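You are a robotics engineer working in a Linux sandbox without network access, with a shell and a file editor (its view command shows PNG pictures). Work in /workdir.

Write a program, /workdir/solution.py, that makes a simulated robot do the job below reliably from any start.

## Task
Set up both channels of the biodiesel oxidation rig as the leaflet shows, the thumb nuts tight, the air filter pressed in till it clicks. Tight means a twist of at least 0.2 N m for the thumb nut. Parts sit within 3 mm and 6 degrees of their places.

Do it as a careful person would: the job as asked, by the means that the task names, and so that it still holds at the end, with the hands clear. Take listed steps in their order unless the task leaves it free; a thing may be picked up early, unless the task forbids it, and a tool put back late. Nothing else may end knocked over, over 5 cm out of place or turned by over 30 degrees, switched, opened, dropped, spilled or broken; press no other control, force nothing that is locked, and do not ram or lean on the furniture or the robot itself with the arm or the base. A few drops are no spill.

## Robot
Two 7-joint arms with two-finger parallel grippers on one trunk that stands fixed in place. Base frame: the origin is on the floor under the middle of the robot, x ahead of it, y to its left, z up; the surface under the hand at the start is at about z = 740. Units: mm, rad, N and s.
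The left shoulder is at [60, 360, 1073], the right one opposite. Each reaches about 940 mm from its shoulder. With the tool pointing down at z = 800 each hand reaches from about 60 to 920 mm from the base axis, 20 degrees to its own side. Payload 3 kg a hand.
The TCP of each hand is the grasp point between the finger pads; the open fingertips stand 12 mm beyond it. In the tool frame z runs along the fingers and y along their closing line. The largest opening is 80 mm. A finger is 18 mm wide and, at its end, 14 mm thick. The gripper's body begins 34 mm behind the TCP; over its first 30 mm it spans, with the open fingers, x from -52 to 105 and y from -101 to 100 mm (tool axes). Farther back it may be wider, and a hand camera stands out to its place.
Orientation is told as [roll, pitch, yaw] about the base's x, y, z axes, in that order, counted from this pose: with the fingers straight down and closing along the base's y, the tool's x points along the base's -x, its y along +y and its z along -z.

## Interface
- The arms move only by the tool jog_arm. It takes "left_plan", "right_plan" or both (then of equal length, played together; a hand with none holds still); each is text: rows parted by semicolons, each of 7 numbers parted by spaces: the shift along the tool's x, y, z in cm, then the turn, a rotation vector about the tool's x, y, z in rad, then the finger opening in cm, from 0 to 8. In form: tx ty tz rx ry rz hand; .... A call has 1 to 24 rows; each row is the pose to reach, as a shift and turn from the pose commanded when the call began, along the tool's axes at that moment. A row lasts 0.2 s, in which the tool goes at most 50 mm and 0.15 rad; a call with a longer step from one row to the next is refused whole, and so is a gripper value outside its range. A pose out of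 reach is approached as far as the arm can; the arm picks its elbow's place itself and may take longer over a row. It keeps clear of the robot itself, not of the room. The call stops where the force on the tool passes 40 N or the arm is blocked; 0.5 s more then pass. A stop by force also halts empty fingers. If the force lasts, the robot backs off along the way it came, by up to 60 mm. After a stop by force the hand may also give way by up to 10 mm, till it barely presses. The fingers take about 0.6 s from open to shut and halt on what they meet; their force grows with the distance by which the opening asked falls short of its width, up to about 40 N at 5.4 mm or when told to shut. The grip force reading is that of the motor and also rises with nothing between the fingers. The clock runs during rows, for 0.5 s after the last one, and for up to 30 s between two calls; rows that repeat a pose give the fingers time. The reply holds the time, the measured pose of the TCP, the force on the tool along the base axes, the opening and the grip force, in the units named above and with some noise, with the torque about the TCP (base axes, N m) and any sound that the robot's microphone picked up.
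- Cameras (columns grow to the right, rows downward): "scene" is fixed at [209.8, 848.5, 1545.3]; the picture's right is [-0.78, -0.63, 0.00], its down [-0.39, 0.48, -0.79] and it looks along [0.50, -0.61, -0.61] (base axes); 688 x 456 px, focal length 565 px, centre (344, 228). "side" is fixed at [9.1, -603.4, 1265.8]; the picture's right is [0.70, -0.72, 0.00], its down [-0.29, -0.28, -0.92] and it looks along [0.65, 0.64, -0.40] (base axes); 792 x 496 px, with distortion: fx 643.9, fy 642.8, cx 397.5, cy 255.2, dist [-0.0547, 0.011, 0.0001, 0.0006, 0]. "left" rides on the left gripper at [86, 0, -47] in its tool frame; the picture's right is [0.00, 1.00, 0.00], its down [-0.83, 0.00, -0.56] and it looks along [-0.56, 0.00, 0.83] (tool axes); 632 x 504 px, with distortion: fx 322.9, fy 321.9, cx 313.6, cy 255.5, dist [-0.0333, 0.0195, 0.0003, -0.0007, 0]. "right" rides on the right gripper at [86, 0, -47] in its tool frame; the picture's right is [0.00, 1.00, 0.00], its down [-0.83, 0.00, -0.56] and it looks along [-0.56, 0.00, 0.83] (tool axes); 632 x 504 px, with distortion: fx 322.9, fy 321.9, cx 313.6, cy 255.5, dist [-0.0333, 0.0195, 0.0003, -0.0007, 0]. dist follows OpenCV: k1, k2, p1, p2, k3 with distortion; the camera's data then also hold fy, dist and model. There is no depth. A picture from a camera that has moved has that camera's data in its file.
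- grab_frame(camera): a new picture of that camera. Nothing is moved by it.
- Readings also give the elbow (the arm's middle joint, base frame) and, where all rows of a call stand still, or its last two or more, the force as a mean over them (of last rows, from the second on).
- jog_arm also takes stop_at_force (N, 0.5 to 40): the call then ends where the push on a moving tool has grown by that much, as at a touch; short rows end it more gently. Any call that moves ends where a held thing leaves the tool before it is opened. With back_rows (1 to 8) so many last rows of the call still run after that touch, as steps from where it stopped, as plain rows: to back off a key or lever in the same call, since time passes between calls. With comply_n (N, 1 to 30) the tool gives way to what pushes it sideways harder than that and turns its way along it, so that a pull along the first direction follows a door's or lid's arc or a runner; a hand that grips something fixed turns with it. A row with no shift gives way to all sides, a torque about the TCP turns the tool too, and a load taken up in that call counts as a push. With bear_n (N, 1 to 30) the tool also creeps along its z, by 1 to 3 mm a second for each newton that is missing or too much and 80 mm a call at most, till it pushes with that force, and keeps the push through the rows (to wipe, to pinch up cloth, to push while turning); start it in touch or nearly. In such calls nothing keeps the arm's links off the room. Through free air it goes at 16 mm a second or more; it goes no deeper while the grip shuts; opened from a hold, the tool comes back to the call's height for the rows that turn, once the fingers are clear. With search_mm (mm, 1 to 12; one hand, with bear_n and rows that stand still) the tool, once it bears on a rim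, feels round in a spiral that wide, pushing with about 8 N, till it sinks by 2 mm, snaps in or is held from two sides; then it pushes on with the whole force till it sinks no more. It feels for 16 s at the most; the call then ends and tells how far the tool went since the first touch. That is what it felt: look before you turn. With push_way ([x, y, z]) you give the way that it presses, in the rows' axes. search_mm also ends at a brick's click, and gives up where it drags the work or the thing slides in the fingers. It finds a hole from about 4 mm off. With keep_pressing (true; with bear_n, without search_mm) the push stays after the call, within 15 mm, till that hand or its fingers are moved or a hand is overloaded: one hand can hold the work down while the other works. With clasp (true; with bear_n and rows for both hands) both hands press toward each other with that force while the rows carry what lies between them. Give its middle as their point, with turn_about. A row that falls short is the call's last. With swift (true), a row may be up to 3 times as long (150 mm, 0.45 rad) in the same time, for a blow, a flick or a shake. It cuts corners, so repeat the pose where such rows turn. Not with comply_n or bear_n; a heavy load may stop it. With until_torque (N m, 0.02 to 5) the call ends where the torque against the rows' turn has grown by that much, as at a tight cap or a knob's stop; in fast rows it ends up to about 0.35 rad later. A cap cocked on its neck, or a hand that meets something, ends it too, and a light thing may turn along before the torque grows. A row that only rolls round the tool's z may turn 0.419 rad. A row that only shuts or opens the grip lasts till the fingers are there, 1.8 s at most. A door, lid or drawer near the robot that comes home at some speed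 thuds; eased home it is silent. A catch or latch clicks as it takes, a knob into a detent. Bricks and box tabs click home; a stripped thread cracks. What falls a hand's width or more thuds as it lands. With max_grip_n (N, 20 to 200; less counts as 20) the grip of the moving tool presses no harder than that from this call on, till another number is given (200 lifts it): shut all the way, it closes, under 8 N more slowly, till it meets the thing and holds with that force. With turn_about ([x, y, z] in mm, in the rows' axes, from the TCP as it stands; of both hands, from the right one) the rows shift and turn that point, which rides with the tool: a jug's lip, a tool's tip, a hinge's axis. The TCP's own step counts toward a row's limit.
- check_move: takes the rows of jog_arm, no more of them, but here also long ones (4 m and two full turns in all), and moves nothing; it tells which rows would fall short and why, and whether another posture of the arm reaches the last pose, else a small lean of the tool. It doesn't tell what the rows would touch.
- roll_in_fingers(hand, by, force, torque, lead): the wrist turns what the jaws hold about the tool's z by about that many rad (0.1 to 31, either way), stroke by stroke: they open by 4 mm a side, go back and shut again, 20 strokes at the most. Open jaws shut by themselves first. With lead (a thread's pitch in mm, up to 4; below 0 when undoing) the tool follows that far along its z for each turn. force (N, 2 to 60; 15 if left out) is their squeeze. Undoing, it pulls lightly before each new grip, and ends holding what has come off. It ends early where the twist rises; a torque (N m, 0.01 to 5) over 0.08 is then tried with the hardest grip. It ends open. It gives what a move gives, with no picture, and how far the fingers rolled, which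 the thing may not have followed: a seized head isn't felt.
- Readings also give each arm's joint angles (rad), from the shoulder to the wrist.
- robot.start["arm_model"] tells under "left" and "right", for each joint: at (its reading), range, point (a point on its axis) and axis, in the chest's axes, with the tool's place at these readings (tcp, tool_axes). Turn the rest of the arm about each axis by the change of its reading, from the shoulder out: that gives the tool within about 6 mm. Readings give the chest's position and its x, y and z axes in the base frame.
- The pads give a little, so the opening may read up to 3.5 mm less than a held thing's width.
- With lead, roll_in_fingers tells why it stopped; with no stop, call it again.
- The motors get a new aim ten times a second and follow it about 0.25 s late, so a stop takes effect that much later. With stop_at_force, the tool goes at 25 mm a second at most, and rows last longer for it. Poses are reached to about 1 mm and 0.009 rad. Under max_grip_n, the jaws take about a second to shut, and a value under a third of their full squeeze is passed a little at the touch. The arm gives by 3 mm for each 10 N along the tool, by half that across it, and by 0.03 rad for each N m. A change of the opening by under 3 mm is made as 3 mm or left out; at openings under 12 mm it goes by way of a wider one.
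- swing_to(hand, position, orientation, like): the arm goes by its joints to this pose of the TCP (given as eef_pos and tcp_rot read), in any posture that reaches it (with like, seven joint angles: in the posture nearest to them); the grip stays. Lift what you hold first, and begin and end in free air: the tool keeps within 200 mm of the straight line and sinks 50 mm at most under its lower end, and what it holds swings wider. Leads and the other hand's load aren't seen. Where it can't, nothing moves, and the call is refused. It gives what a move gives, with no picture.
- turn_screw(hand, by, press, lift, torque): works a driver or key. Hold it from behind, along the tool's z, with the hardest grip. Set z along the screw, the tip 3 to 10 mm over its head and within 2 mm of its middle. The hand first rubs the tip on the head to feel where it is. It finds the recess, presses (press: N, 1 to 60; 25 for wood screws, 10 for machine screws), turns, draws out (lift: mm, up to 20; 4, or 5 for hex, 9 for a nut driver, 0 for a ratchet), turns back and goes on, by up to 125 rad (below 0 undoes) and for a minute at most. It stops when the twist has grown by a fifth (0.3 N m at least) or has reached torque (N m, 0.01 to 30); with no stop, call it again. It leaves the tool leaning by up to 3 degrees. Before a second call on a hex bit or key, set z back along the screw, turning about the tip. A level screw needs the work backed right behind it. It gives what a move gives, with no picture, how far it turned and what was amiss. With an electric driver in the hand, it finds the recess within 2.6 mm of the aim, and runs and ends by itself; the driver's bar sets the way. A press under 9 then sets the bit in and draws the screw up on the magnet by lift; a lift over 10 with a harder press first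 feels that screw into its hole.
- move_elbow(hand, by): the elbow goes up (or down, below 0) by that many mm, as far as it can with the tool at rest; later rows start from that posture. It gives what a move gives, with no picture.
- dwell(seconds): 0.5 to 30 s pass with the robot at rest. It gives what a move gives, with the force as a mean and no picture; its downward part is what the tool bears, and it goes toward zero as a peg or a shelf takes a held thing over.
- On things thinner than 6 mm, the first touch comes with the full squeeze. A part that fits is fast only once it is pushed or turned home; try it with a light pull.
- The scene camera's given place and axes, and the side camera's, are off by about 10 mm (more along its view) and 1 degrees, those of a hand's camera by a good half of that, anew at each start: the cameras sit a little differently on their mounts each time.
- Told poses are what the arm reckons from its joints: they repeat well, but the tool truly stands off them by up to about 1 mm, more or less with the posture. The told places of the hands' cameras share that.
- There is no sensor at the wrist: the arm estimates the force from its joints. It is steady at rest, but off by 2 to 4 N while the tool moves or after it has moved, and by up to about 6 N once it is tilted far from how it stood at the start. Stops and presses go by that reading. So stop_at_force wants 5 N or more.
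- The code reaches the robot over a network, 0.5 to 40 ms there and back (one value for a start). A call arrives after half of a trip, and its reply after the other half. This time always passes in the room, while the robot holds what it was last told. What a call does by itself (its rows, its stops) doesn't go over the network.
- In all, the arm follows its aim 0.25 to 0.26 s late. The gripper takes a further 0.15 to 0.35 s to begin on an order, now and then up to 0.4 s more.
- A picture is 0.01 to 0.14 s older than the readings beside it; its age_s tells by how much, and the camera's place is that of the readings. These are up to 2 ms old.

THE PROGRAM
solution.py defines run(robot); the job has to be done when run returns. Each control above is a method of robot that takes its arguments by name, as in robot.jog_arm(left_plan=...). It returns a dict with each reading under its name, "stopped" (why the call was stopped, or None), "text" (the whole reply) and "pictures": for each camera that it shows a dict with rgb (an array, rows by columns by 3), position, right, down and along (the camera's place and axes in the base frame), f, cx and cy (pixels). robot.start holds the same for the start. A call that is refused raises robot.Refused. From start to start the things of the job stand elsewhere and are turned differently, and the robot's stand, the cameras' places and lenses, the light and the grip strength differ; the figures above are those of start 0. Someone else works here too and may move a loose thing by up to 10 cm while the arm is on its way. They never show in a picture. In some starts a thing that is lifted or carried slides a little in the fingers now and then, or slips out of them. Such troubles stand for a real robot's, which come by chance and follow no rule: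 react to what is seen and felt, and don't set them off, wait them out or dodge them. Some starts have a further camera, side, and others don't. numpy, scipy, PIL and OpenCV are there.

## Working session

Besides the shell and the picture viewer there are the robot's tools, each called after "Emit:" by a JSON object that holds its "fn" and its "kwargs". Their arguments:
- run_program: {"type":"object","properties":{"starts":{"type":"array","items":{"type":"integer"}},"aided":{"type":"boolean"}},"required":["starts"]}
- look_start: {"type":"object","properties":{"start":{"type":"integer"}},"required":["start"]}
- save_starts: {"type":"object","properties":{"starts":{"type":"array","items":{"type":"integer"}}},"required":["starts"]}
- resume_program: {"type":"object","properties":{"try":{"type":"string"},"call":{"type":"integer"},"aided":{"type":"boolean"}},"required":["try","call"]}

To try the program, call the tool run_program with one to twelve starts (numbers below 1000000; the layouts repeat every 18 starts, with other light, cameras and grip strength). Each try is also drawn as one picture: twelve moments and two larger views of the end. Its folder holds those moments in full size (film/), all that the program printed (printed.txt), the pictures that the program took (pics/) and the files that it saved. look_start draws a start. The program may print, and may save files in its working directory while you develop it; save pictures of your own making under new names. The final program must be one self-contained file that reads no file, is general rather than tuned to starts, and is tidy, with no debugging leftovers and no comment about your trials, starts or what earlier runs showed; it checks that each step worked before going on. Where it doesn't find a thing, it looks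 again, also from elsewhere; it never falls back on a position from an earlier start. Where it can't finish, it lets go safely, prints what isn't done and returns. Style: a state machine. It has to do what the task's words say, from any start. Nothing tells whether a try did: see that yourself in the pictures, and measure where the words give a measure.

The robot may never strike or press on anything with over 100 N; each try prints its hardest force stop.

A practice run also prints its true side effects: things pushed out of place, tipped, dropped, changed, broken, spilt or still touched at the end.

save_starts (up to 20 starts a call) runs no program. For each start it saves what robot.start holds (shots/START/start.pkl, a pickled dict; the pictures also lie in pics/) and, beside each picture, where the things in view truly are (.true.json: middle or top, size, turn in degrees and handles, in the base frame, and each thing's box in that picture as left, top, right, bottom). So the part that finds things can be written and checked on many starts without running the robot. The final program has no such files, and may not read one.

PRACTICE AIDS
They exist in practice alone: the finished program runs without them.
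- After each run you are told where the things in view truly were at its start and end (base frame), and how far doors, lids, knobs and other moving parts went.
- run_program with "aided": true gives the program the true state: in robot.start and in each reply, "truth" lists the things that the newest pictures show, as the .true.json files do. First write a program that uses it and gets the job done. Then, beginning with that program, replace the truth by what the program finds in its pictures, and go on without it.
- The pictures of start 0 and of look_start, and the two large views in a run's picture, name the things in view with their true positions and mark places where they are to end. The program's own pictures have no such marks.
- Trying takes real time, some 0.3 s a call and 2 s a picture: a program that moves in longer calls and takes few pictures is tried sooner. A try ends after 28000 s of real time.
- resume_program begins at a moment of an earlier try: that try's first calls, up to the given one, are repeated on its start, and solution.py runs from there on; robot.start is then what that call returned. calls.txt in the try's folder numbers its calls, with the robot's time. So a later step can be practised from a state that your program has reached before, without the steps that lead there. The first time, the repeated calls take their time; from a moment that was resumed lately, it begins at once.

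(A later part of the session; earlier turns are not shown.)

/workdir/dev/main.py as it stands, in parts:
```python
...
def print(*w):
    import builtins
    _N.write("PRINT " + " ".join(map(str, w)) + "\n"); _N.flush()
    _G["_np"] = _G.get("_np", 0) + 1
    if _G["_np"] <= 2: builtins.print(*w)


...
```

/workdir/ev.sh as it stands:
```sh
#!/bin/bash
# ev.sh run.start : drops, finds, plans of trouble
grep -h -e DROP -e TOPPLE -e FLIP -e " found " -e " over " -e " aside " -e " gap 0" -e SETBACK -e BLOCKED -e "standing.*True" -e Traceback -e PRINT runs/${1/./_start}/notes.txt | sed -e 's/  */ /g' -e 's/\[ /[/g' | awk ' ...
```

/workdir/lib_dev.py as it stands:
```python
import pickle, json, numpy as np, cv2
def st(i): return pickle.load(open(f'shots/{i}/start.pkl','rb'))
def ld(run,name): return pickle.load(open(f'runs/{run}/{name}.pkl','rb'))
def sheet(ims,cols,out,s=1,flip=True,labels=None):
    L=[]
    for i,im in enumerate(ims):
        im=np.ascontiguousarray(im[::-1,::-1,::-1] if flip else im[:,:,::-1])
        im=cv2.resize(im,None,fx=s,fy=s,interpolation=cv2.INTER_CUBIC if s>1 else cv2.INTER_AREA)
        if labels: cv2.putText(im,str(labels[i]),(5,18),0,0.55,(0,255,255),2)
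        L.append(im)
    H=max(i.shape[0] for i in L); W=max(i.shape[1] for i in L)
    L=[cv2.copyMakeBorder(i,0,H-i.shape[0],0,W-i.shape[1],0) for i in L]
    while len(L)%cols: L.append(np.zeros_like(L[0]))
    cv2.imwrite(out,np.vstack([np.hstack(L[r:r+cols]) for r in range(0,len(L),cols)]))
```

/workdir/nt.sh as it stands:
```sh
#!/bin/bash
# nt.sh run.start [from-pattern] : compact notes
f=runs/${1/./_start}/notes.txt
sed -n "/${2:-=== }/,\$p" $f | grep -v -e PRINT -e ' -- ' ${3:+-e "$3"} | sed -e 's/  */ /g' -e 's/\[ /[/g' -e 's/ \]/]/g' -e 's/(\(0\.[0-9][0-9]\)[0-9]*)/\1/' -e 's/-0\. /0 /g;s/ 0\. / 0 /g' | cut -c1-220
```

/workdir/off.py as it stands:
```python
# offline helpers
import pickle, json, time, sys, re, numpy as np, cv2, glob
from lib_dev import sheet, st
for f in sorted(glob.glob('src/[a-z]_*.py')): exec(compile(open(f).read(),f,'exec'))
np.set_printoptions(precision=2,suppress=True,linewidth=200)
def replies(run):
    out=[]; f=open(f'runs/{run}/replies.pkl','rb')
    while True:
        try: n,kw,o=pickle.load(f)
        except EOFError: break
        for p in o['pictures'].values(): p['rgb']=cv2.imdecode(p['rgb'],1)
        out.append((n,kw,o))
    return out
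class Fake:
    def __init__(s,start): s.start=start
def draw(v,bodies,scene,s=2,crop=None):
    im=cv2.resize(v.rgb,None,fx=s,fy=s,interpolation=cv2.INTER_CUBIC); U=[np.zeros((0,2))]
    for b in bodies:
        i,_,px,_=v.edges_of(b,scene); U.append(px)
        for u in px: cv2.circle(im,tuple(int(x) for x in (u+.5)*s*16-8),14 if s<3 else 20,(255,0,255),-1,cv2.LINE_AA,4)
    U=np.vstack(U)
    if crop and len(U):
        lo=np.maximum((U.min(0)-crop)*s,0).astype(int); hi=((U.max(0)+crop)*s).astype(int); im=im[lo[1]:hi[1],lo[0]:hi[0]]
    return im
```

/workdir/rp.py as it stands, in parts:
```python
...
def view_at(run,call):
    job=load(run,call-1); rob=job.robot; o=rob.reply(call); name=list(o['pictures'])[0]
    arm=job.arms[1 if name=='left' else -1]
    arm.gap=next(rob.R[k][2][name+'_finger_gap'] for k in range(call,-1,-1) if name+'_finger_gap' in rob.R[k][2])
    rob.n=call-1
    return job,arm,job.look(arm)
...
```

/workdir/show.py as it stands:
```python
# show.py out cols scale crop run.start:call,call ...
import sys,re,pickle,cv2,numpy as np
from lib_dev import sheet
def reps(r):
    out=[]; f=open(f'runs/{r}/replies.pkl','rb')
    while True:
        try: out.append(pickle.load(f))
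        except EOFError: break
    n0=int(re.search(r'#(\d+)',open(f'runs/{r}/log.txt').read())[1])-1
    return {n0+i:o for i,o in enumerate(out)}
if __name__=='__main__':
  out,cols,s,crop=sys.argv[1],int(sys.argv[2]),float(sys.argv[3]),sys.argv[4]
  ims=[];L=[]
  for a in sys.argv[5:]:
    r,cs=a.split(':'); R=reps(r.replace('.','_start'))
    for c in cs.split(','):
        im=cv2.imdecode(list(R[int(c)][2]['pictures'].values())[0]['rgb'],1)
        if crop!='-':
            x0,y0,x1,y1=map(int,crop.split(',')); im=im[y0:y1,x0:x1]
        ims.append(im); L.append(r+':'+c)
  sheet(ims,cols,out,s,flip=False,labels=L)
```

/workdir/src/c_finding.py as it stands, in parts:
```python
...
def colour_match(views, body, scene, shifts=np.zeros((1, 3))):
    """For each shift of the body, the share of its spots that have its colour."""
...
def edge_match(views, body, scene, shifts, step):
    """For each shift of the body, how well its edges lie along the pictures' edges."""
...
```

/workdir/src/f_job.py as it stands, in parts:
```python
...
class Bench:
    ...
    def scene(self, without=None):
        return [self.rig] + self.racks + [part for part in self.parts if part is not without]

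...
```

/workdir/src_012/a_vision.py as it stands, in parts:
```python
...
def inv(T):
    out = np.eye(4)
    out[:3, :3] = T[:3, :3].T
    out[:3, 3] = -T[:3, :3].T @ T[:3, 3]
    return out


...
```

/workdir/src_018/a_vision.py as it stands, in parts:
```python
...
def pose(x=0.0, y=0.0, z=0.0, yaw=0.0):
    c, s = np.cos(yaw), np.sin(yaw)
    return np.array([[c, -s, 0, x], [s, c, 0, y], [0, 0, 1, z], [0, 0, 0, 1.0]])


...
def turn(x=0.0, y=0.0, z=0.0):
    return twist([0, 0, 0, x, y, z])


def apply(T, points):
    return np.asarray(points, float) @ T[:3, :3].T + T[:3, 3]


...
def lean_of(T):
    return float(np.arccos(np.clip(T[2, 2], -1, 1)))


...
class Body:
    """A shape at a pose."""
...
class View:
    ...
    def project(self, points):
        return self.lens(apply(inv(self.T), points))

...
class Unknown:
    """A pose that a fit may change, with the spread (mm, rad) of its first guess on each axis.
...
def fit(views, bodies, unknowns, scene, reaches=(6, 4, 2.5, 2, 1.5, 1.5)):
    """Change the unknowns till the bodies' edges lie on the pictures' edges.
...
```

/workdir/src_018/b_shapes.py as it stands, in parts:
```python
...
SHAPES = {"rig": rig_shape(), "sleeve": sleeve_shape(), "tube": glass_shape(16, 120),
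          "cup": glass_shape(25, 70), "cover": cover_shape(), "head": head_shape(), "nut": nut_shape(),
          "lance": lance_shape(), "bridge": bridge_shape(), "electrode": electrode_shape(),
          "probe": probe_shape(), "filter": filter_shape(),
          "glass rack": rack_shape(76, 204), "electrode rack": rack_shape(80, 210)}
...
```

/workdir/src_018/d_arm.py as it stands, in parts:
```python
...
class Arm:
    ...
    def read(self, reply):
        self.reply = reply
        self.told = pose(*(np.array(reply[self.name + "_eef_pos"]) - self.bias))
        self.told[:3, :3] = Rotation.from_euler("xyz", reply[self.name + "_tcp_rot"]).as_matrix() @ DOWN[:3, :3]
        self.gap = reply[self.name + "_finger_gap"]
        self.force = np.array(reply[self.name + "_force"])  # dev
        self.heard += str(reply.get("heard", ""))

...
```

Emit:
{"fn": "run_program", "kwargs": {"starts": [2,5,7,11]}}

```text
start 2: the program ran to its end; ended at 1188 s after 598 calls; force stops 1, the hardest at 40 N; side effects: none; picture: runs/019_start2/film.png
truly, at the start (base frame, mm): heat sleeve middle [703.0, 276.0, 769.0], turned -101.0 degrees; reaction tube middle [775.0, 407.0, 806.0], turned -90.0 degrees; measuring cup middle [646.0, 418.0, 775.0], turned -111.0 degrees; cup cover middle [612.0, 293.0, 752.0], turned -89.0 degrees; tube head middle [557.0, 164.0, 747.0], turned 91.0 degrees; air lance middle [780.0, 300.0, 817.0], turned 0.0 degrees; electrode middle [757.0, -160.0, 788.0], turned -90.0 degrees; vapour bridge middle [807.0, -190.0, 796.0], turned -90.0 degrees; heat sleeve middle [696.0, -159.0, 769.0], turned -92.0 degrees; reaction tube middle [775.0, 347.0, 806.0], turned -90.0 degrees; measuring cup middle [673.0, -237.0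, 775.0], turned -93.0 degrees; cup cover middle [592.0, -223.0, 752.0], turned 95.0 degrees; tube head middle [579.0, -71.0, 747.0], turned -60.0 degrees; air lance middle [780.0, 258.0, 817.0], turned 0.0 degrees; electrode middle [757.0, -210.0, 788.0], turned -90.0 degrees; vapour bridge middle [807.0, -290.0, 796.0], turned -90.0 degrees
truly, at the end (base frame, mm): heat sleeve middle [725.0, 92.0, 779.0], turned 166.0 degrees; reaction tube middle [725.0, 92.0, 813.0], turned -156.0 degrees; measuring cup middle [726.0, 167.0, 830.0], turned 96.0 degrees; cup cover middle [726.0, 157.0, 870.0], turned -91.0 degrees; tube head middle [725.0, 105.0, 874.0], turned 90.0 degrees; air lance middle [750.0, 85.0, 850.0], turned -1.0 degrees; electrode middle [727.0, 177.0, 857.0], turned -72.0 degrees; vapour bridge middle [726.0, 128.0, 895.0], turned -91.0 degrees; heat sleeve middle [725.0, 8.0, 779.0], turned -48.0 degrees; reaction tube middle [726.0, 8.0, 813.0], turned -83.0 degrees; measuring cup middle [726.0, -67.0, 830.0], turned -110.0 degrees; cup cover middle [726.0, -55.0, 870.0], turned 91.0 degrees; tube head middle [725.0, -4.0, 874.0], turned -91.0 degrees; air lance middle [750.0, 15.0, 850.0], turned 0.0 degrees; electrode middle [725.0, -75.0, 857.0], turned -27.0 degrees; vapour bridge middle [834.0, -276.0, 793.0], turned -28.0 degrees
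Not done: the vapour bridge of channel B

start 5: the program ran to its end; ended at 1069 s after 577 calls; force stops 0; side effects: none; picture: runs/019_start5/film.png
truly, at the start (base frame, mm): heat sleeve middle [696.0, 230.0, 769.0], turned -96.0 degrees; reaction tube middle [775.0, 407.0, 806.0], turned -90.0 degrees; measuring cup middle [664.0, 321.0, 775.0], turned -70.0 degrees; cup cover middle [584.0, 336.0, 752.0], turned -93.0 degrees; tube head middle [570.0, 199.0, 747.0], turned 110.0 degrees; air lance middle [780.0, 300.0, 817.0], turned 0.0 degrees; electrode middle [757.0, -160.0, 788.0], turned -90.0 degrees; vapour bridge middle [807.0, -190.0, 796.0], turned -90.0 degrees; heat sleeve middle [702.0, -168.0, 769.0], turned -95.0 degrees; reaction tube middle [775.0, 347.0, 806.0], turned -90.0 degrees; measuring cup middle [655.0, -291.0, 775.0], turned -79.0 degrees; cup cover middle [618.0, -184.0, 752.0], turned 97.0 degrees; tube head middle [563.0, -56.0, 747.0], turned -109.0 degrees; air lance middle [780.0, 258.0, 817.0], turned 0.0 degrees; electrode middle [757.0, -210.0, 788.0], turned -90.0 degrees; vapour bridge middle [807.0, -290.0, 796.0], turned -90.0 degrees
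truly, at the end (base frame, mm): heat sleeve middle [724.0, 92.0, 779.0], turned 163.0 degrees; reaction tube middle [724.0, 92.0, 813.0], turned -160.0 degrees; measuring cup middle [726.0, 167.0, 830.0], turned -116.0 degrees; cup cover middle [726.0, 157.0, 870.0], turned -91.0 degrees; tube head middle [725.0, 105.0, 874.0], turned 90.0 degrees; air lance middle [750.0, 85.0, 850.0], turned 0.0 degrees; electrode middle [727.0, 176.0, 857.0], turned -148.0 degrees; vapour bridge middle [725.0, 128.0, 895.0], turned -91.0 degrees; heat sleeve middle [724.0, 8.0, 779.0], turned 31.0 degrees; reaction tube middle [724.0, 8.0, 813.0], turned -78.0 degrees; measuring cup middle [725.0, -67.0, 830.0], turned 83.0 degrees; cup cover middle [725.0, -56.0, 870.0], turned 90.0 degrees; tube head middle [725.0, -4.0, 874.0], turned -91.0 degrees; air lance middle [750.0, 15.0, 850.0], turned 0.0 degrees; electrode middle [725.0, -75.0, 857.0], turned -34.0 degrees; vapour bridge middle [725.0, -26.0, 895.0], turned 90.0 degrees

start 7: the program ran to its end; ended at 1045 s after 461 calls; force stops 4, the hardest at 146 N; side effects: none; picture: runs/019_start7/film.png
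truly, at the start (base frame, mm): heat sleeve middle [662.0, 306.0, 769.0], turned -103.0 degrees; reaction tube middle [775.0, 407.0, 806.0], turned -90.0 degrees; measuring cup middle [570.0, 401.0, 775.0], turned -85.0 degrees; cup cover middle [578.0, 304.0, 752.0], turned -99.0 degrees; tube head middle [561.0, 166.0, 747.0], turned 109.0 degrees; air lance middle [780.0, 300.0, 817.0], turned 0.0 degrees; electrode middle [757.0, -160.0, 788.0], turned -90.0 degrees; vapour bridge middle [807.0, -190.0, 796.0], turned -90.0 degrees; heat sleeve middle [691.0, -188.0, 769.0], turned -116.0 degrees; reaction tube middle [775.0, 347.0, 806.0], turned -90.0 degrees; measuring cup middle [640.0, -299.0, 775.0], turned -114.0 degrees; cup cover middle [600.0, -186.0, 752.0], turned 106.0 degrees; tube head middle [564.0, -77.0, 747.0], turned -89.0 degrees; air lance middle [780.0, 258.0, 817.0], turned 0.0 degrees; electrode middle [757.0, -210.0, 788.0], turned -90.0 degrees; vapour bridge middle [807.0, -290.0, 796.0], turned -90.0 degrees
truly, at the end (base frame, mm): heat sleeve middle [662.0, 306.0, 769.0], turned -103.0 degrees; reaction tube middle [775.0, 407.0, 806.0], turned -90.0 degrees; measuring cup middle [570.0, 401.0, 775.0], turned -85.0 degrees; cup cover middle [578.0, 304.0, 752.0], turned -99.0 degrees; tube head middle [561.0, 166.0, 747.0], turned 109.0 degrees; air lance middle [780.0, 300.0, 817.0], turned 0.0 degrees; electrode middle [757.0, -160.0, 788.0], turned -90.0 degrees; vapour bridge middle [807.0, -190.0, 796.0], turned -90.0 degrees; heat sleeve middle [691.0, -188.0, 769.0], turned -116.0 degrees; reaction tube middle [775.0, 347.0, 806.0], turned -90.0 degrees; measuring cup middle [640.0, -299.0, 775.0], turned -114.0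 degrees; cup cover middle [600.0, -186.0, 752.0], turned 106.0 degrees; tube head middle [564.0, -77.0, 747.0], turned -89.0 degrees; air lance middle [780.0, 258.0, 817.0], turned 0.0 degrees; electrode middle [757.0, -210.0, 788.0], turned -90.0 degrees; vapour bridge middle [807.0, -290.0, 796.0], turned -90.0 degrees
Not done: the temperature probe
Not done: the heat sleeve of channel B

start 11: the program ran to its end; ended at 417 s after 203 calls; force stops 5, the hardest at 75 N; side effects: none; picture: runs/019_start11/film.png
truly, at the start (base frame, mm): heat sleeve middle [674.0, 296.0, 769.0], turned -72.0 degrees; reaction tube middle [775.0, 407.0, 806.0], turned -90.0 degrees; measuring cup middle [591.0, 402.0, 775.0], turned -66.0 degrees; cup cover middle [587.0, 307.0, 752.0], turned -101.0 degrees; tube head middle [556.0, 149.0, 747.0], turned 91.0 degrees; air lance middle [780.0, 300.0, 817.0], turned 0.0 degrees; electrode middle [757.0, -160.0, 788.0], turned -90.0 degrees; vapour bridge middle [807.0, -190.0, 796.0], turned -90.0 degrees; heat sleeve middle [678.0, -156.0, 769.0], turned -106.0 degrees; reaction tube middle [775.0, 347.0, 806.0], turned -90.0 degrees; measuring cup middle [607.0, -321.0, 775.0], turned -74.0 degrees; cup cover middle [601.0, -186.0, 752.0], turned 81.0 degrees; tube head middle [562.0, -84.0, 747.0], turned -67.0 degrees; air lance middle [780.0, 258.0, 817.0], turned 0.0 degrees; electrode middle [757.0, -210.0, 788.0], turned -90.0 degrees; vapour bridge middle [807.0, -290.0, 796.0], turned -90.0 degrees
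truly, at the end (base frame, mm): heat sleeve middle [674.0, 296.0, 769.0], turned -72.0 degrees; reaction tube middle [775.0, 407.0, 806.0], turned -90.0 degrees; measuring cup middle [591.0, 402.0, 775.0], turned -66.0 degrees; cup cover middle [587.0, 307.0, 752.0], turned -101.0 degrees; tube head middle [556.0, 149.0, 747.0], turned 91.0 degrees; air lance middle [780.0, 300.0, 817.0], turned 0.0 degrees; electrode middle [757.0, -160.0, 788.0], turned -90.0 degrees; vapour bridge middle [807.0, -190.0, 796.0], turned -90.0 degrees; heat sleeve middle [678.0, -156.0, 769.0], turned -106.0 degrees; reaction tube middle [775.0, 347.0, 806.0], turned -90.0 degrees; measuring cup middle [607.0, -321.0, 775.0], turned -74.0 degrees; cup cover middle [601.0, -186.0, 752.0], turned 81.0 degrees; tube head middle [606.0, 503.0, 747.0], turned 89.0 degrees; air lance middle [780.0, 258.0, 817.0], turned 0.0 degrees; electrode middle [757.0, -210.0, 788.0], turned -90.0 degrees; vapour bridge middle [807.0, -290.0, 796.0], turned -90.0 degrees
Not done: the temperature probe
Not done: the heat sleeve of channel B
```

```bash
cd /workdir && for s in 2 5 7 11; do ./ev.sh 019.$s 1800; done; grep -n -e "^stopped" runs/019_start7/log.txt | grep -v "push has grown\|touch" | cut -c1-250 | head -20
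```

```text
96 DROP tube 82;103 found tube 776 346 805 l0.01;136 DROP cup 16;144 found cup 620 591 765 l1.55;144 over cup left m9.94;152 found cup 612 610 764 l1.57;152 over cup left m9.81;183 DROP cup 53;191 found cup 640 -134 764 l1.54;191 over cup right m8.66;224 DROP cover 39;232 found cover 595 -234 751 l0.00;268 slip;274 found head 563 139 755 l1.60;274 over head right m4.69;283 taker aside;325 FLIP head 25.60;338 found head 609 288 747 l3.13;338 over head left m9.87;388 DROP lance 46;396 found lance 796 297 840 l0.26;416 DROP electrode 36;424 found electrode 757 -160 787 l0.00;444 DROP electrode 76;452 found electrode 757 -210 787 l0.00;486 DROP bridge 45;PRINT Not done: the vapour bridge of channel B;

32 DROP filter 78;40 found filter 767 -323 792 l1.58;40 over filter right m3.69;79 DROP probe 17;87 found probe 756 -263 778 l0.01;107 DROP sleeve 53;114 found sleeve 648 -231 761 l1.51;114 found cover 612 -178 751 l0.00;114 over sleeve right m-0.07;147 DROP sleeve 45;155 found sleeve 628 244 761 l1.51;155 found cup 658 333 775 l0.00;155 over sleeve left m8.06;164 taker aside;198 DROP tube 64;206 found tube 776 349 805 l0.01;227 slip;233 found tube 776 409 805 l0.00;253 DROP cup 34;261 found cup 652 329 775 l0.00;284 DROP cup 62;292 found cup 558 -293 764 l1.57;292 found cover 620 -162 751 l0.00;292 over cup right m9.16;340 slip;346 found cover 584 353 751 l0.00;367 found head 568 199 747 l0.00;373 DROP head 30;381 found head 528 202 747 l0.00;407 FLIP head 25.50;421 found head 578 170 746 l3.14;421 over head right m9.96;482 DROP electrode 81;491 found electrode 644 -156 747 l1.52;491 over electrode right m5.63;526 slip;532 found electrode 756 -207 787 l0.00;

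55 DROP probe 35;111 found probe 749 -233 788 l1.56;111 over probe right m0.16;173 found probe 755 -235 789 l1.55;173 over probe right m0.39;181 found probe 727 -253 805 l2.21;181 over probe right m8.23;189 found probe 727 -268 807 l2.29;189 over probe right m9.96;195 BLOCKED stopped in;195 back_off;196 over probe right m9.95;202 approach;252 found probe 748 -267 789 l1.61;252 over probe right m0.40;309 found probe 755 -235 789 l1.53;309 over probe right m0.20;347 found probe 728 -253 806 l2.21;347 over probe right m8.26;355 found probe 727 -254 806 l2.25;355 over probe right m8.83;363 found probe 728 -245 788 l1.59;363 over probe right m-2.12;425 found probe 754 -234 789 l1.53;425 over probe right m0.41;457 found probe 731 -243 788 l1.62;457 aside probe right m-1.92;PRINT Not done: the temperature probe;

32 DROP filter 74;40 found filter 651 -323 750 l1.58;40 aside filter right m7.56;51 over filter right m8.58;53 over filter right m9.11;90 DROP probe 31;116 found probe 767 -248 788 l1.54;116 aside nut right m7.85;126 aside nut left m4.56;138 aside head left m8.90;157 found probe 764 -248 806 l2.29;157 over probe right m8.32;165 found probe 763 -252 810 l2.50;165 over probe right m8.88;167 over probe right m8.86;174 slip;175 BLOCKED stopped in;175 back_off;182 found probe 773 -259 811 l2.54;182 over probe right m5.77;190 approach;192 over probe right m7.15;194 over probe right m5.74;201 approach;PRINT Not done: the temperature probe;

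735:stopped in row 13 (left hand): the force on the tool changed by as much as was asked; the commanded pose now lies on the row's line, as far along as the tool got
2816:stopped in row 7 (right hand): the force on the tool passed its limit at 146 N (the readings are from after the stop); the commanded pose is now the measured one
2843:stopped in row 1 (right hand): the force on the tool passed its limit at 103 N (the readings are from after the stop); the commanded pose is now the measured one
2868:stopped in row 1 (right hand): the force on the tool passed its limit at 84 N (the readings are from after the stop); the commanded pose is now the measured one
2969:stopped in row 8 (right hand): the force on the tool passed its limit at 101 N (the readings are from after the stop); the commanded pose is now the measured one
```

```bash
cd /workdir && ./nt.sh 019.7 | awk '($1>=50 && $1<=64)||($1>=108 && $1<=112)||($1>=170 && $1<=204)' | grep -v -e " look " | cut -c1-170; sed -n '2795,2870p' runs/019_start7/log.txt | grep -e '^#' -e right_eef -e right_tcp -e right_force -e stopped -e right_finger| cut -c1-200; python3 show.py /tmp/a.png 3 0.85 - 019.7:59,61,63,175,183,191
```

```text
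 51 refit 0.88 74.00 [0. 0 0.]
 51 located 0.88 [0.32 -0.57 -0.01 -1.36 -2.73 -0.01]
 53 down True [0.7 1.06 -0.15 0 0 -0.]
 54 gap 13.00 [0.9 0.1 -0.3]
 55 gripped [0.81] [36.] [0.24 0.05 0.01 0.92 1.58 -0.11] [-0.84 0.05 0.45]
 55 DROP probe 35.00
 57 SETBACK 1 recover
 57 SETBACK 2 search
 63 search ['probe'] [754.26 -265.77 803.25] 3
 63 try probe 0.42 3.41 [753.04 -264.77 779.08] 0.01
 63 try probe 0.40 3.47 [738.96 -248.77 788.89] 1.58
 63 try probe 0.38 2.72 [776.83 -260.68 790.78] 1.64
 111 search ['probe'] [600.65 -474.3 759.85] 3
 111 try probe 0.60 4.73 [749.85 -233.79 788.92] 1.56
 111 try probe 0.53 4.29 [748. -267.83 789.04] 1.58
 111 try probe 0.52 3.38 [752.67 -232.69 787.98] 1.54
 111 found probe [749.85 -233.79 788.92] 1.56
 111 plan probe right over 0.16 [749.48 -238.52 796.47] -1.66 [749.48 -238.52 796.47] -1.66 0.01
 173 search ['probe'] [600.65 -474.3 759.85] 3
 173 try probe 0.59 5.02 [755.64 -235.81 789.19] 1.55
 173 try probe 0.58 4.56 [756.23 -236.24 788.82] 1.53
 173 try probe 0.56 4.61 [755.34 -234.01 789.33] 1.59
 173 found probe [755.64 -235.81 789.19] 1.55
 173 plan probe right over 0.39 [754.69 -240.46 796.78] -1.79 [754.69 -240.46 796.78] -1.79 0.01
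 175 refit 0.30 61.00 [-1.5 0 0.]
 175 located 0.30 [0.01 2.5 0.07 8.88 -0.86 0.16]
 175 SETBACK 4 search
 181 search ['probe'] [755.64 -235.81 789.19] 3
 181 try probe 0.58 7.29 [727.95 -253.71 805.38] 2.21
 181 try probe 0.41 3.24 [734.75 -260.83 811.44] 2.57
 181 try probe 0.40 3.33 [734.75 -260.75 811.62] 2.57
 181 found probe [727.95 -253.71 805.38] 2.21
 181 plan probe right over 8.23 [731.26 -255.54 804.03] -0.59 [731.26 -255.54 804.03] -0.59 0.23
 183 refit 0.32 52.00 [4.5 -4.5 0.]
 183 located 0.32 [3.39 2.54 4.7 -7.3 1.43 4.67]
 183 SETBACK 5 search
 189 search ['probe'] [727.95 -253.71 805.38] 3
 189 try probe 0.47 5.02 [727.73 -268.81 807.72] 2.29
 189 try probe 0.43 3.33 [727.03 -250.41 771.98] 0.16
 189 try probe 0.43 4.11 [722.52 -261.87 788.51] 1.60
 189 found probe [727.73 -268.81 807.72] 2.29
 189 plan probe right over 9.96 [731.21 -267.92 804.61] 0.25 [731.21 -267.92 804.61] 0.25 0.00
 191 refit 0.53 45.00 [1.5 1.5 0.]
 191 located 0.53 [1.49 -1.41 1.3 -10.52 -11.58 7.66]
 191 review cup 0.49 107.00
 193 down False [11.55 -6. -28.79 0.02 0.05 0.]
 195 BLOCKED stopped in row 1 (right hand): the force on the tool passed its limit at 84 N (the readings are from after the stop); the commanded pose is now the measured 
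 195 SETBACK 6 back_off
 196 plan probe right over 9.95 [732.58 -266.54 804.56] 0.24 [732.58 -266.54 804.56] 0.24 0.00
 198 refit 0.51 44.00 [1.5 -1.5 0.]
 198 located 0.51 [0.52 2. 0.39 17.77 -5.56 -13.4]
 198 review cup 0.50 104.00
 200 down False [-7.51 1.89 -22.08 0 -0.03 -0.]
 202 SETBACK 7 approach
 204 refit 0.47 44.00 [1.5 1.5 0.]
 204 located 0.47 [1.73 -0.36 1.92 8.09 0.68 -6.18]
 204 SETBACK 8 search
right_eef_pos: [726.6, -274.9, 833.6]
right_tcp_rot: [-0.026, 0.066, 0.239]
right_force: [-21.5, -15.7, 14.3]
right_finger_gap: 22.6
stopped in row 7 (right hand): the force on the tool passed its limit at 146 N (the readings are from after the stop); the commanded pose is now the measured one
STOPPED=stopped in row 7 (right hand): the force on the tool passed its limit at 146 N (the readings are from after the stop); the commanded pose is now the measured one KEYS=["right joints allow a tu
#194 jog_arm {'right_plan': '3 rows .. 0.00000 0.00000 0.00000 0.00000 0.00000 -0.00000 2.30000'}
right_eef_pos: [735.6, -262.5, 819.6]
right_tcp_rot: [0.007, 0.007, 0.248]
right_force: [-5.1, 0.7, 0.1]
right_finger_gap: 23.1
stopped in row 1 (right hand): the force on the tool passed its limit at 103 N (the readings are from after the stop); the commanded pose is now the measured one
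STOPPED=stopped in row 1 (right hand): the force on the tool passed its limit at 103 N (the readings are from after the stop); the commanded pose is now the measured one KEYS=["right joints allow a tu
#195 jog_arm {'right_plan': '2 rows .. 0.08541 -0.37028 -2.93081 0.00971 0.00438 0.00529 2.30000'}
right_eef_pos: [737.2, -260.7, 822.7]
right_tcp_rot: [0.005, 0.002, 0.249]
right_force: [1.2, 0.0, 1.7]
right_finger_gap: 26.1
stopped in row 1 (right hand): the force on the tool passed its limit at 84 N (the readings are from after the stop); the commanded pose is now the measured one
STOPPED=stopped in row 1 (right hand): the force on the tool passed its limit at 84 N (the readings are from after the stop); the commanded pose is now the measured one KEYS=["right joints allow a tur
```

View /tmp/a.png

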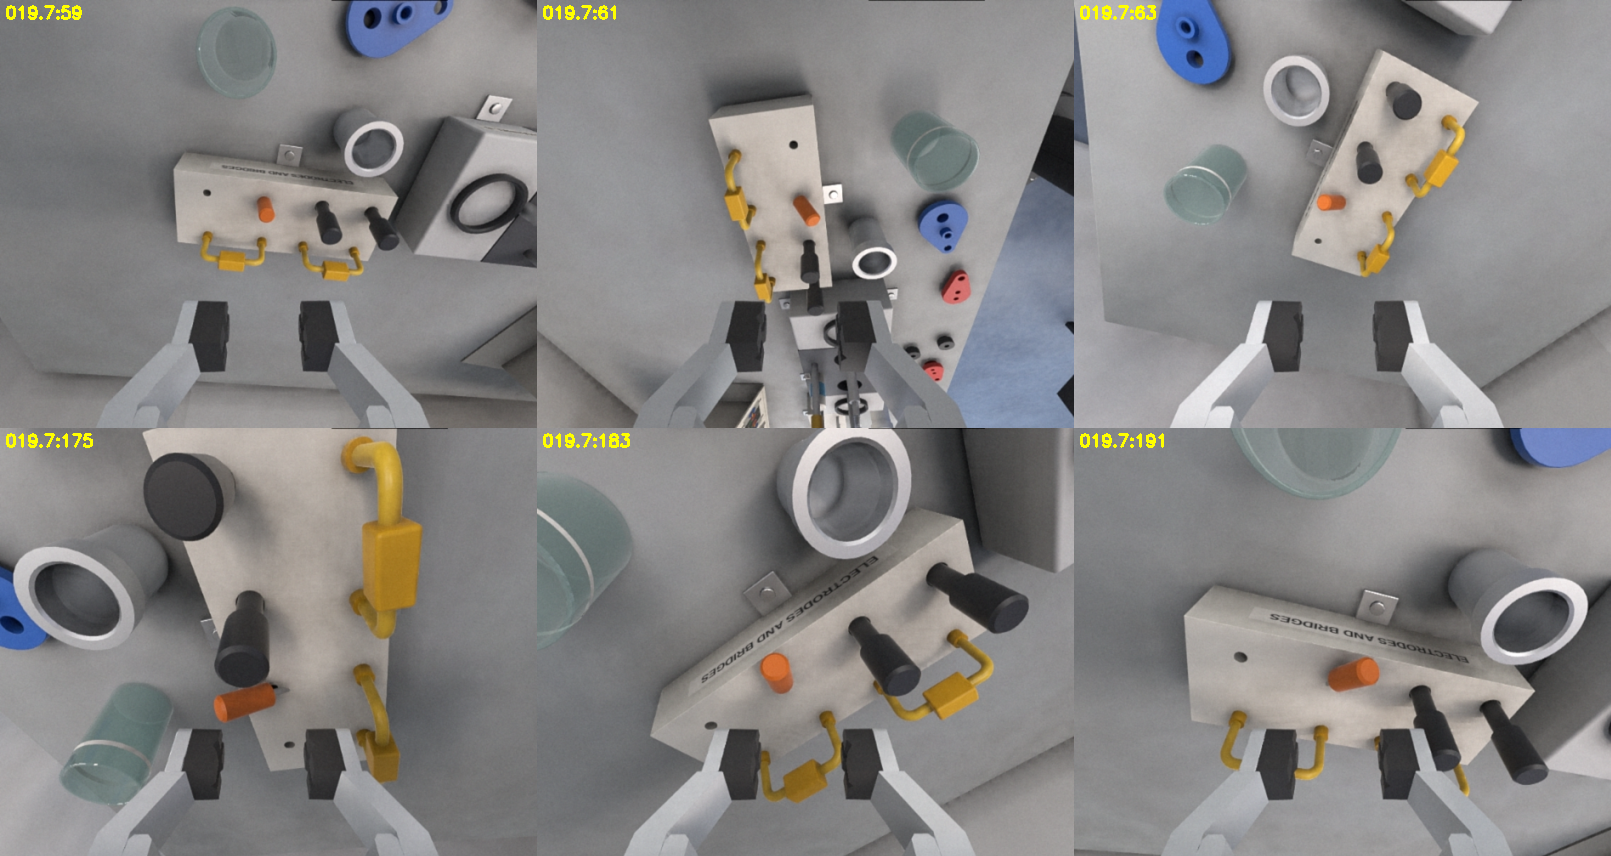

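```bash
cd /workdir && cat > /tmp/t3.py <<'E'
exec(open('rp.py').read())
ims=[]
for run,calls in (('019.7',(59,61,63,175,183,191)),('019.11',(94,96,98,159,167,184))):
    views=[]
    for c in calls:
        try: job,arm,v=view_at(run,c); views.append(v)
        except Exception as e: print(c,e)
    b=job.bench; scene=[x for x in b.scene() if getattr(x,'name','')!='probe']
    slot=[T for k,T in b.slots if k=='probe'][0]; mouth=slot@pose(z=36); best=[]
    for lean in np.arange(0.2,1.1,0.15):
      for az in np.arange(0,6.28,0.3):
        for d in (0,6,12,18,24):
            body=Body(SHAPES['probe'],mouth@pose(yaw=az)@turn(y=lean)@pose(z=-d))
            s=edge_match(views[:3],body,scene,np.zeros((1,3)),3)[0]*colour_match(views[:3],body,scene)[0]; best.append((s,body))
    best.sort(key=lambda x:-x[0]); res=[]
    for s,body in best[:8]:
        sh,seen=fit(views[:4],[body],[Unknown([body],(3,3,3,.1,.1,0),pose(z=40))],scene); res.append((sh[0],seen[0],body))
    sh,seen,body=max(res,key=lambda r:r[0]); print(run,sh,seen,'tip',apply(inv(mouth),body.T[:3,3]),'lean',lean_of(body.T),body.T[:3,2])
    for v in views[:4]:
        u=v.project(body.middle).astype(int); im=draw(v,[body],scene,4); raw=cv2.resize(v.rgb,None,fx=4,fy=4,interpolation=cv2.INTER_CUBIC)
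        sl=np.s_[max(u[1]*4-190,0):u[1]*4+190,max(u[0]*4-190,0):u[0]*4+190]; ims.append(raw[sl])
sheet(ims,4,'/tmp/a.png',1)
E
python3 /tmp/t3.py; ./nt.sh 019.11 | awk '($1>=88 && $1<=100)||($1>=155 && $1<=204)' | grep -v -e " look " -e review -e refit| cut -c1-150 | head -60; grep -e "^stopped.*limit" runs/019_start11/log.txt runs/019_start2/log.txt| cut -c1-120
```

```text
019.7 0.34386491618140697 303.0 tip [  8.72  -0.7  -23.46] lean 0.28357186022525843 [-0.28 -0.01  0.96]
184 list index out of range
019.11 0.3727673937877019 288.0 tip [ -0.27 -15.22 -18.51] lean 0.6457183642518414 [0.07 0.6  0.8 ]
 88 down True [-0.19 0.27 0.28 0 0 -0.]
 89 gap 13.00 [0.4 -0.6 1.1]
 90 gripped [0.82] [35.] [0.05 0.13 0 -0.14 0.98 -0.2] [0.74 -0.1 -0.21]
 90 DROP probe 31.93
 92 SETBACK 1 recover
 92 SETBACK 2 search
 98 search ['probe'] [757.95 -267.12 803.25] 3
 98 try probe 0.39 2.84 [759.02 -264.32 779.] 0.00
 98 try probe 0.39 3.30 [768.97 -266.64 788.4] 1.58
 98 try probe 0.34 2.31 [778.27 -260.55 790.64] 1.65
 157 search ['probe'] [767.29 -248.34 788.07] 3
 157 try probe 0.50 4.22 [764.12 -250.77 809.82] 2.48
 157 try probe 0.48 5.35 [764.95 -248.34 806.93] 2.29
 157 try probe 0.46 4.48 [762.5 -250.41 810.19] 2.50
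 157 found probe [764.95 -248.34 806.93] 2.29
 157 plan probe right over 8.32 [763.43 -251.56 805.29] -2.08 [763.43 -251.56 805.29] -2.08 0.14
 159 located 0.41 [0.12 -0.71 -0.08 -18.15 -6.11 13.31]
 159 SETBACK 7 search
 165 search ['probe'] [764.95 -248.34 806.93] 3
 165 try probe 0.61 7.17 [763.4 -252.22 810.06] 2.50
 165 try probe 0.60 6.78 [763.7 -252.31 810.03] 2.50
 165 try probe 0.53 5.90 [761.62 -252.5 810.49] 2.54
 165 found probe [763.4 -252.22 810.06] 2.50
 165 plan probe right over 8.88 [762.34 -254.84 806.24] -2.06 [762.34 -254.84 806.24] -2.06 0.08
 167 located 0.67 [-3.83 0.66 -2.97 1.94 -5.81 -2.26]
 167 SETBACK 8 choose
 167 plan probe right over 8.86 [763.83 -250.01 806.2] -2.05 [763.83 -250.01 806.2] -2.05 0.08
 169 located 0.72 [-1.62 -0.56 -0.95 -9.55 7.92 10.43]
 171 down True [-0.15 0.39 -0.16 0 0. 0.]
 172 gap 15.10 [0.4 -2.5 0.8]
 173 gripped [0.25] [62.] [0.13 -0.2 0.04 1.63 -0.83 -3.85] [5.68 -0.44 9.06]
 174 SETBACK 9 recover
 174 SETBACK 10 search
 175 BLOCKED stopped in row 1 (right hand): the force on the tool passed its limit at 40 N (the readings are from after the stop); the commanded pose 
 175 SETBACK 11 back_off
 182 search ['probe'] [761.15 -265.15 744.63] 3
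 182 try probe 0.76 8.46 [773.78 -259.84 811.05] 2.54
 182 try probe 0.74 7.84 [774.01 -260.32 810.91] 2.53
 182 try probe 0.73 7.92 [773.63 -259.31 811.05] 2.54
 182 found probe [773.78 -259.84 811.05] 2.54
 182 plan probe right over 5.77 [771.29 -260.84 807.13] -2.69 [771.29 -260.84 807.13] -2.69 0.04
 185 located 0.67 [-0.6 1.64 -0.23 15.77 7.99 -17.28]
 185 standing sleeve 0.57 [642.16 -247.46 740. 0 0. 0.] False
 187 down True [-0.21 0.01 -0.03 0 0 0.]
 188 gap 23.80 [-0.7 -0.6 1.3]
 190 SETBACK 12 approach
 192 located 0.53 [3.44 0.08 2.38 -2.34 -1.38 2.51]
 192 standing sleeve 0.45 [645.76 -247.08 740. 0 0. 0.] False
 192 SETBACK 13 choose
 192 plan probe right over 7.15 [767.39 -261.11 807.12] -2.60 [767.39 -261.11 807.12] -2.60 0.22
 194 located 0.71 [-3.02 0.32 -2.24 6.77 -6.89 -7.76]
 194 SETBACK 14 choose
 194 plan probe right over 5.74 [770.64 -260.02 808.46] -2.60 [770.64 -260.02 808.46] -2.60 0.41
 196 located 0.67 [-0.22 -1.02 -0.03 -11.66 4.33 13.28]
 196 standing sleeve 0.43 [653.15 -119.61 740. 0 0. 0.] False
 198 down True [0 0.02 0.25 0 0. 0.]
 199 gap 21.50 [-0.9 0 1.]
 201 SETBACK 15 approach
runs/019_start11/log.txt:stopped in row 1 (right hand): the force on the tool passed its limit at 75 N (the readings are
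runs/019_start11/log.txt:stopped in row 3 (right hand): the force on the tool passed its limit at 52 N (the readings are
runs/019_start11/log.txt:stopped in row 1 (right hand): the force on the tool passed its limit at 40 N (the readings are
runs/019_start11/log.txt:stopped in row 1 (right hand): the force on the tool passed its limit at 40 N (the readings are
runs/019_start11/log.txt:stopped in row 1 (right hand): the force on the tool passed its limit at 47 N (the readings are
runs/019_start2/log.txt:stopped in row 2 (right hand): the force on the tool passed its limit at 40 N (the readings are 
```

View /tmp/a.png

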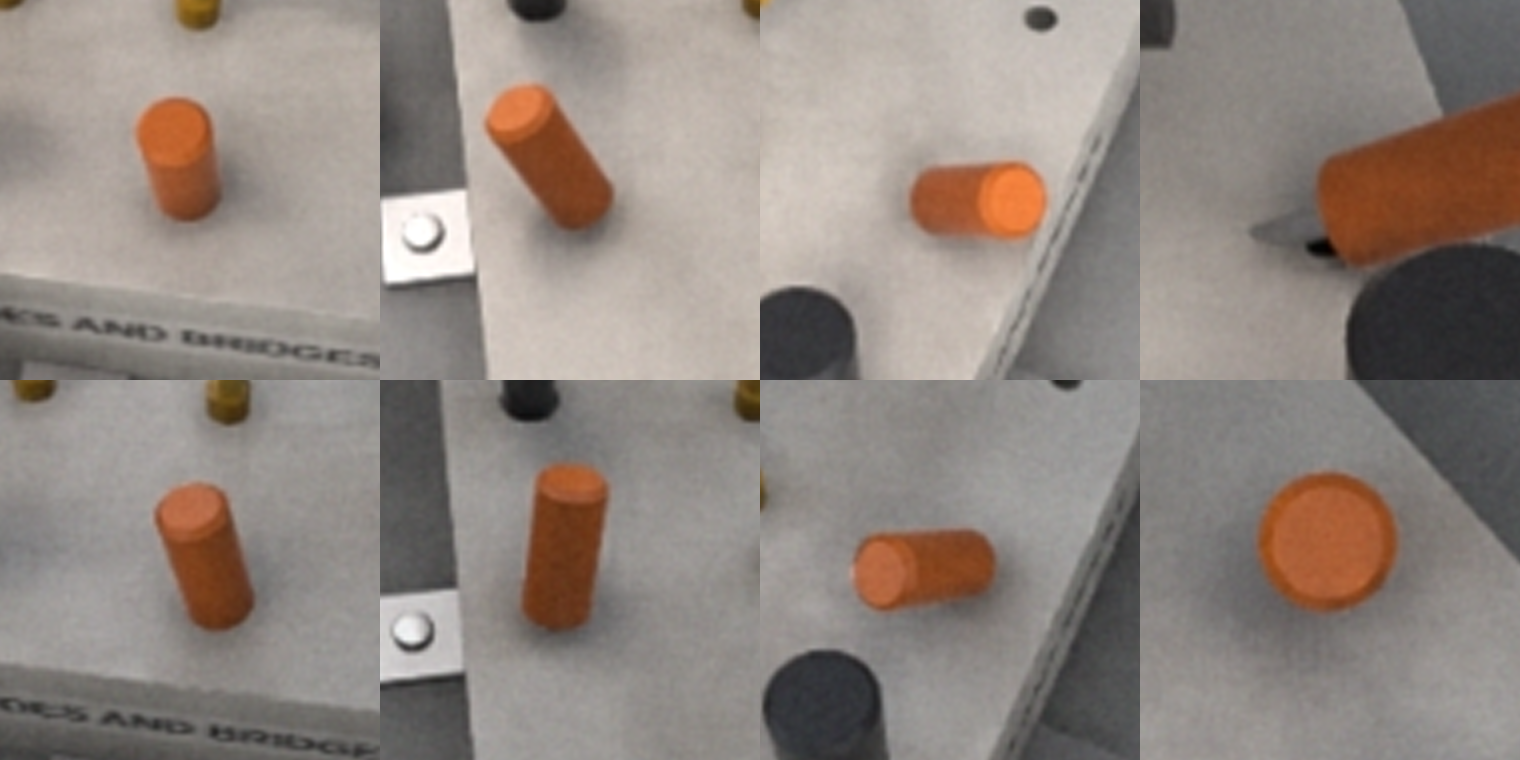

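```bash
cd /workdir && sed -i 's/for d in (0,6,12,18,24):/for d in (18,22,26,29,32,35):/; s/np.arange(0.2,1.1,0.15)/np.arange(0.2,1.1,0.1)/; s/np.arange(0,6.28,0.3)/np.arange(0,6.28,0.2)/; s/,167,184/,167/; s/ims.append(raw\[sl\])/ims.append(im[sl])/' /tmp/t3.py && python3 /tmp/t3.py; ./nt.sh 019.2 | awk '($1>=484 && $1<=500)' | grep -v -e " look " -e review -e refit| cut -c1-150 | head -20; grep -B22 -e "^stopped.*limit" runs/019_start2/log.txt | grep '^#' | cut -c1-150; python3 show.py /tmp/b.png 3 0.85 - 019.2:490,492,494
```

```text
019.7 0.3739065240930628 297.0 tip [  9.75  -0.26 -28.2 ] lean 0.28149362068216693 [-0.28  0.    0.96]
019.11 0.4859367058493874 275.0 tip [ -4.1   -8.66 -35.45] lean 0.20750816664505992 [0.1  0.18 0.98]
 484 down True [0.32 -0.05 0.15 0 0 0.]
 485 gap 11.30 [-1.2 -0.7 2.5]
 486 gripped [0.74] [62.] [0.13 0.03 0 -1.16 3.21 0.11] [-0.65 0.35 0.05]
 486 DROP bridge 45.24
 488 SETBACK 1 recover
 488 SETBACK 2 search
 494 search ['bridge'] [807.13 -291.27 797.8] 3
 494 try bridge 0.37 2.99 [842.17 -265.38 773.71] 0.50
 494 try bridge 0.36 3.27 [831.25 -279.68 776.94] 0.77
 494 try bridge 0.35 2.23 [842.4 -265.35 773.2] 0.51
 500 search ['bridge'] [765.28 -325.53 759.91] 3
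 500 try bridge 0.34 1.87 [804.01 -291.24 795.73] 0.02
 500 try bridge 0.14 -1.01 [802.01 -240.42 787.63] 1.55
 500 try bridge 0.13 -0.75 [858.67 -212.31 745.33] 1.56
```

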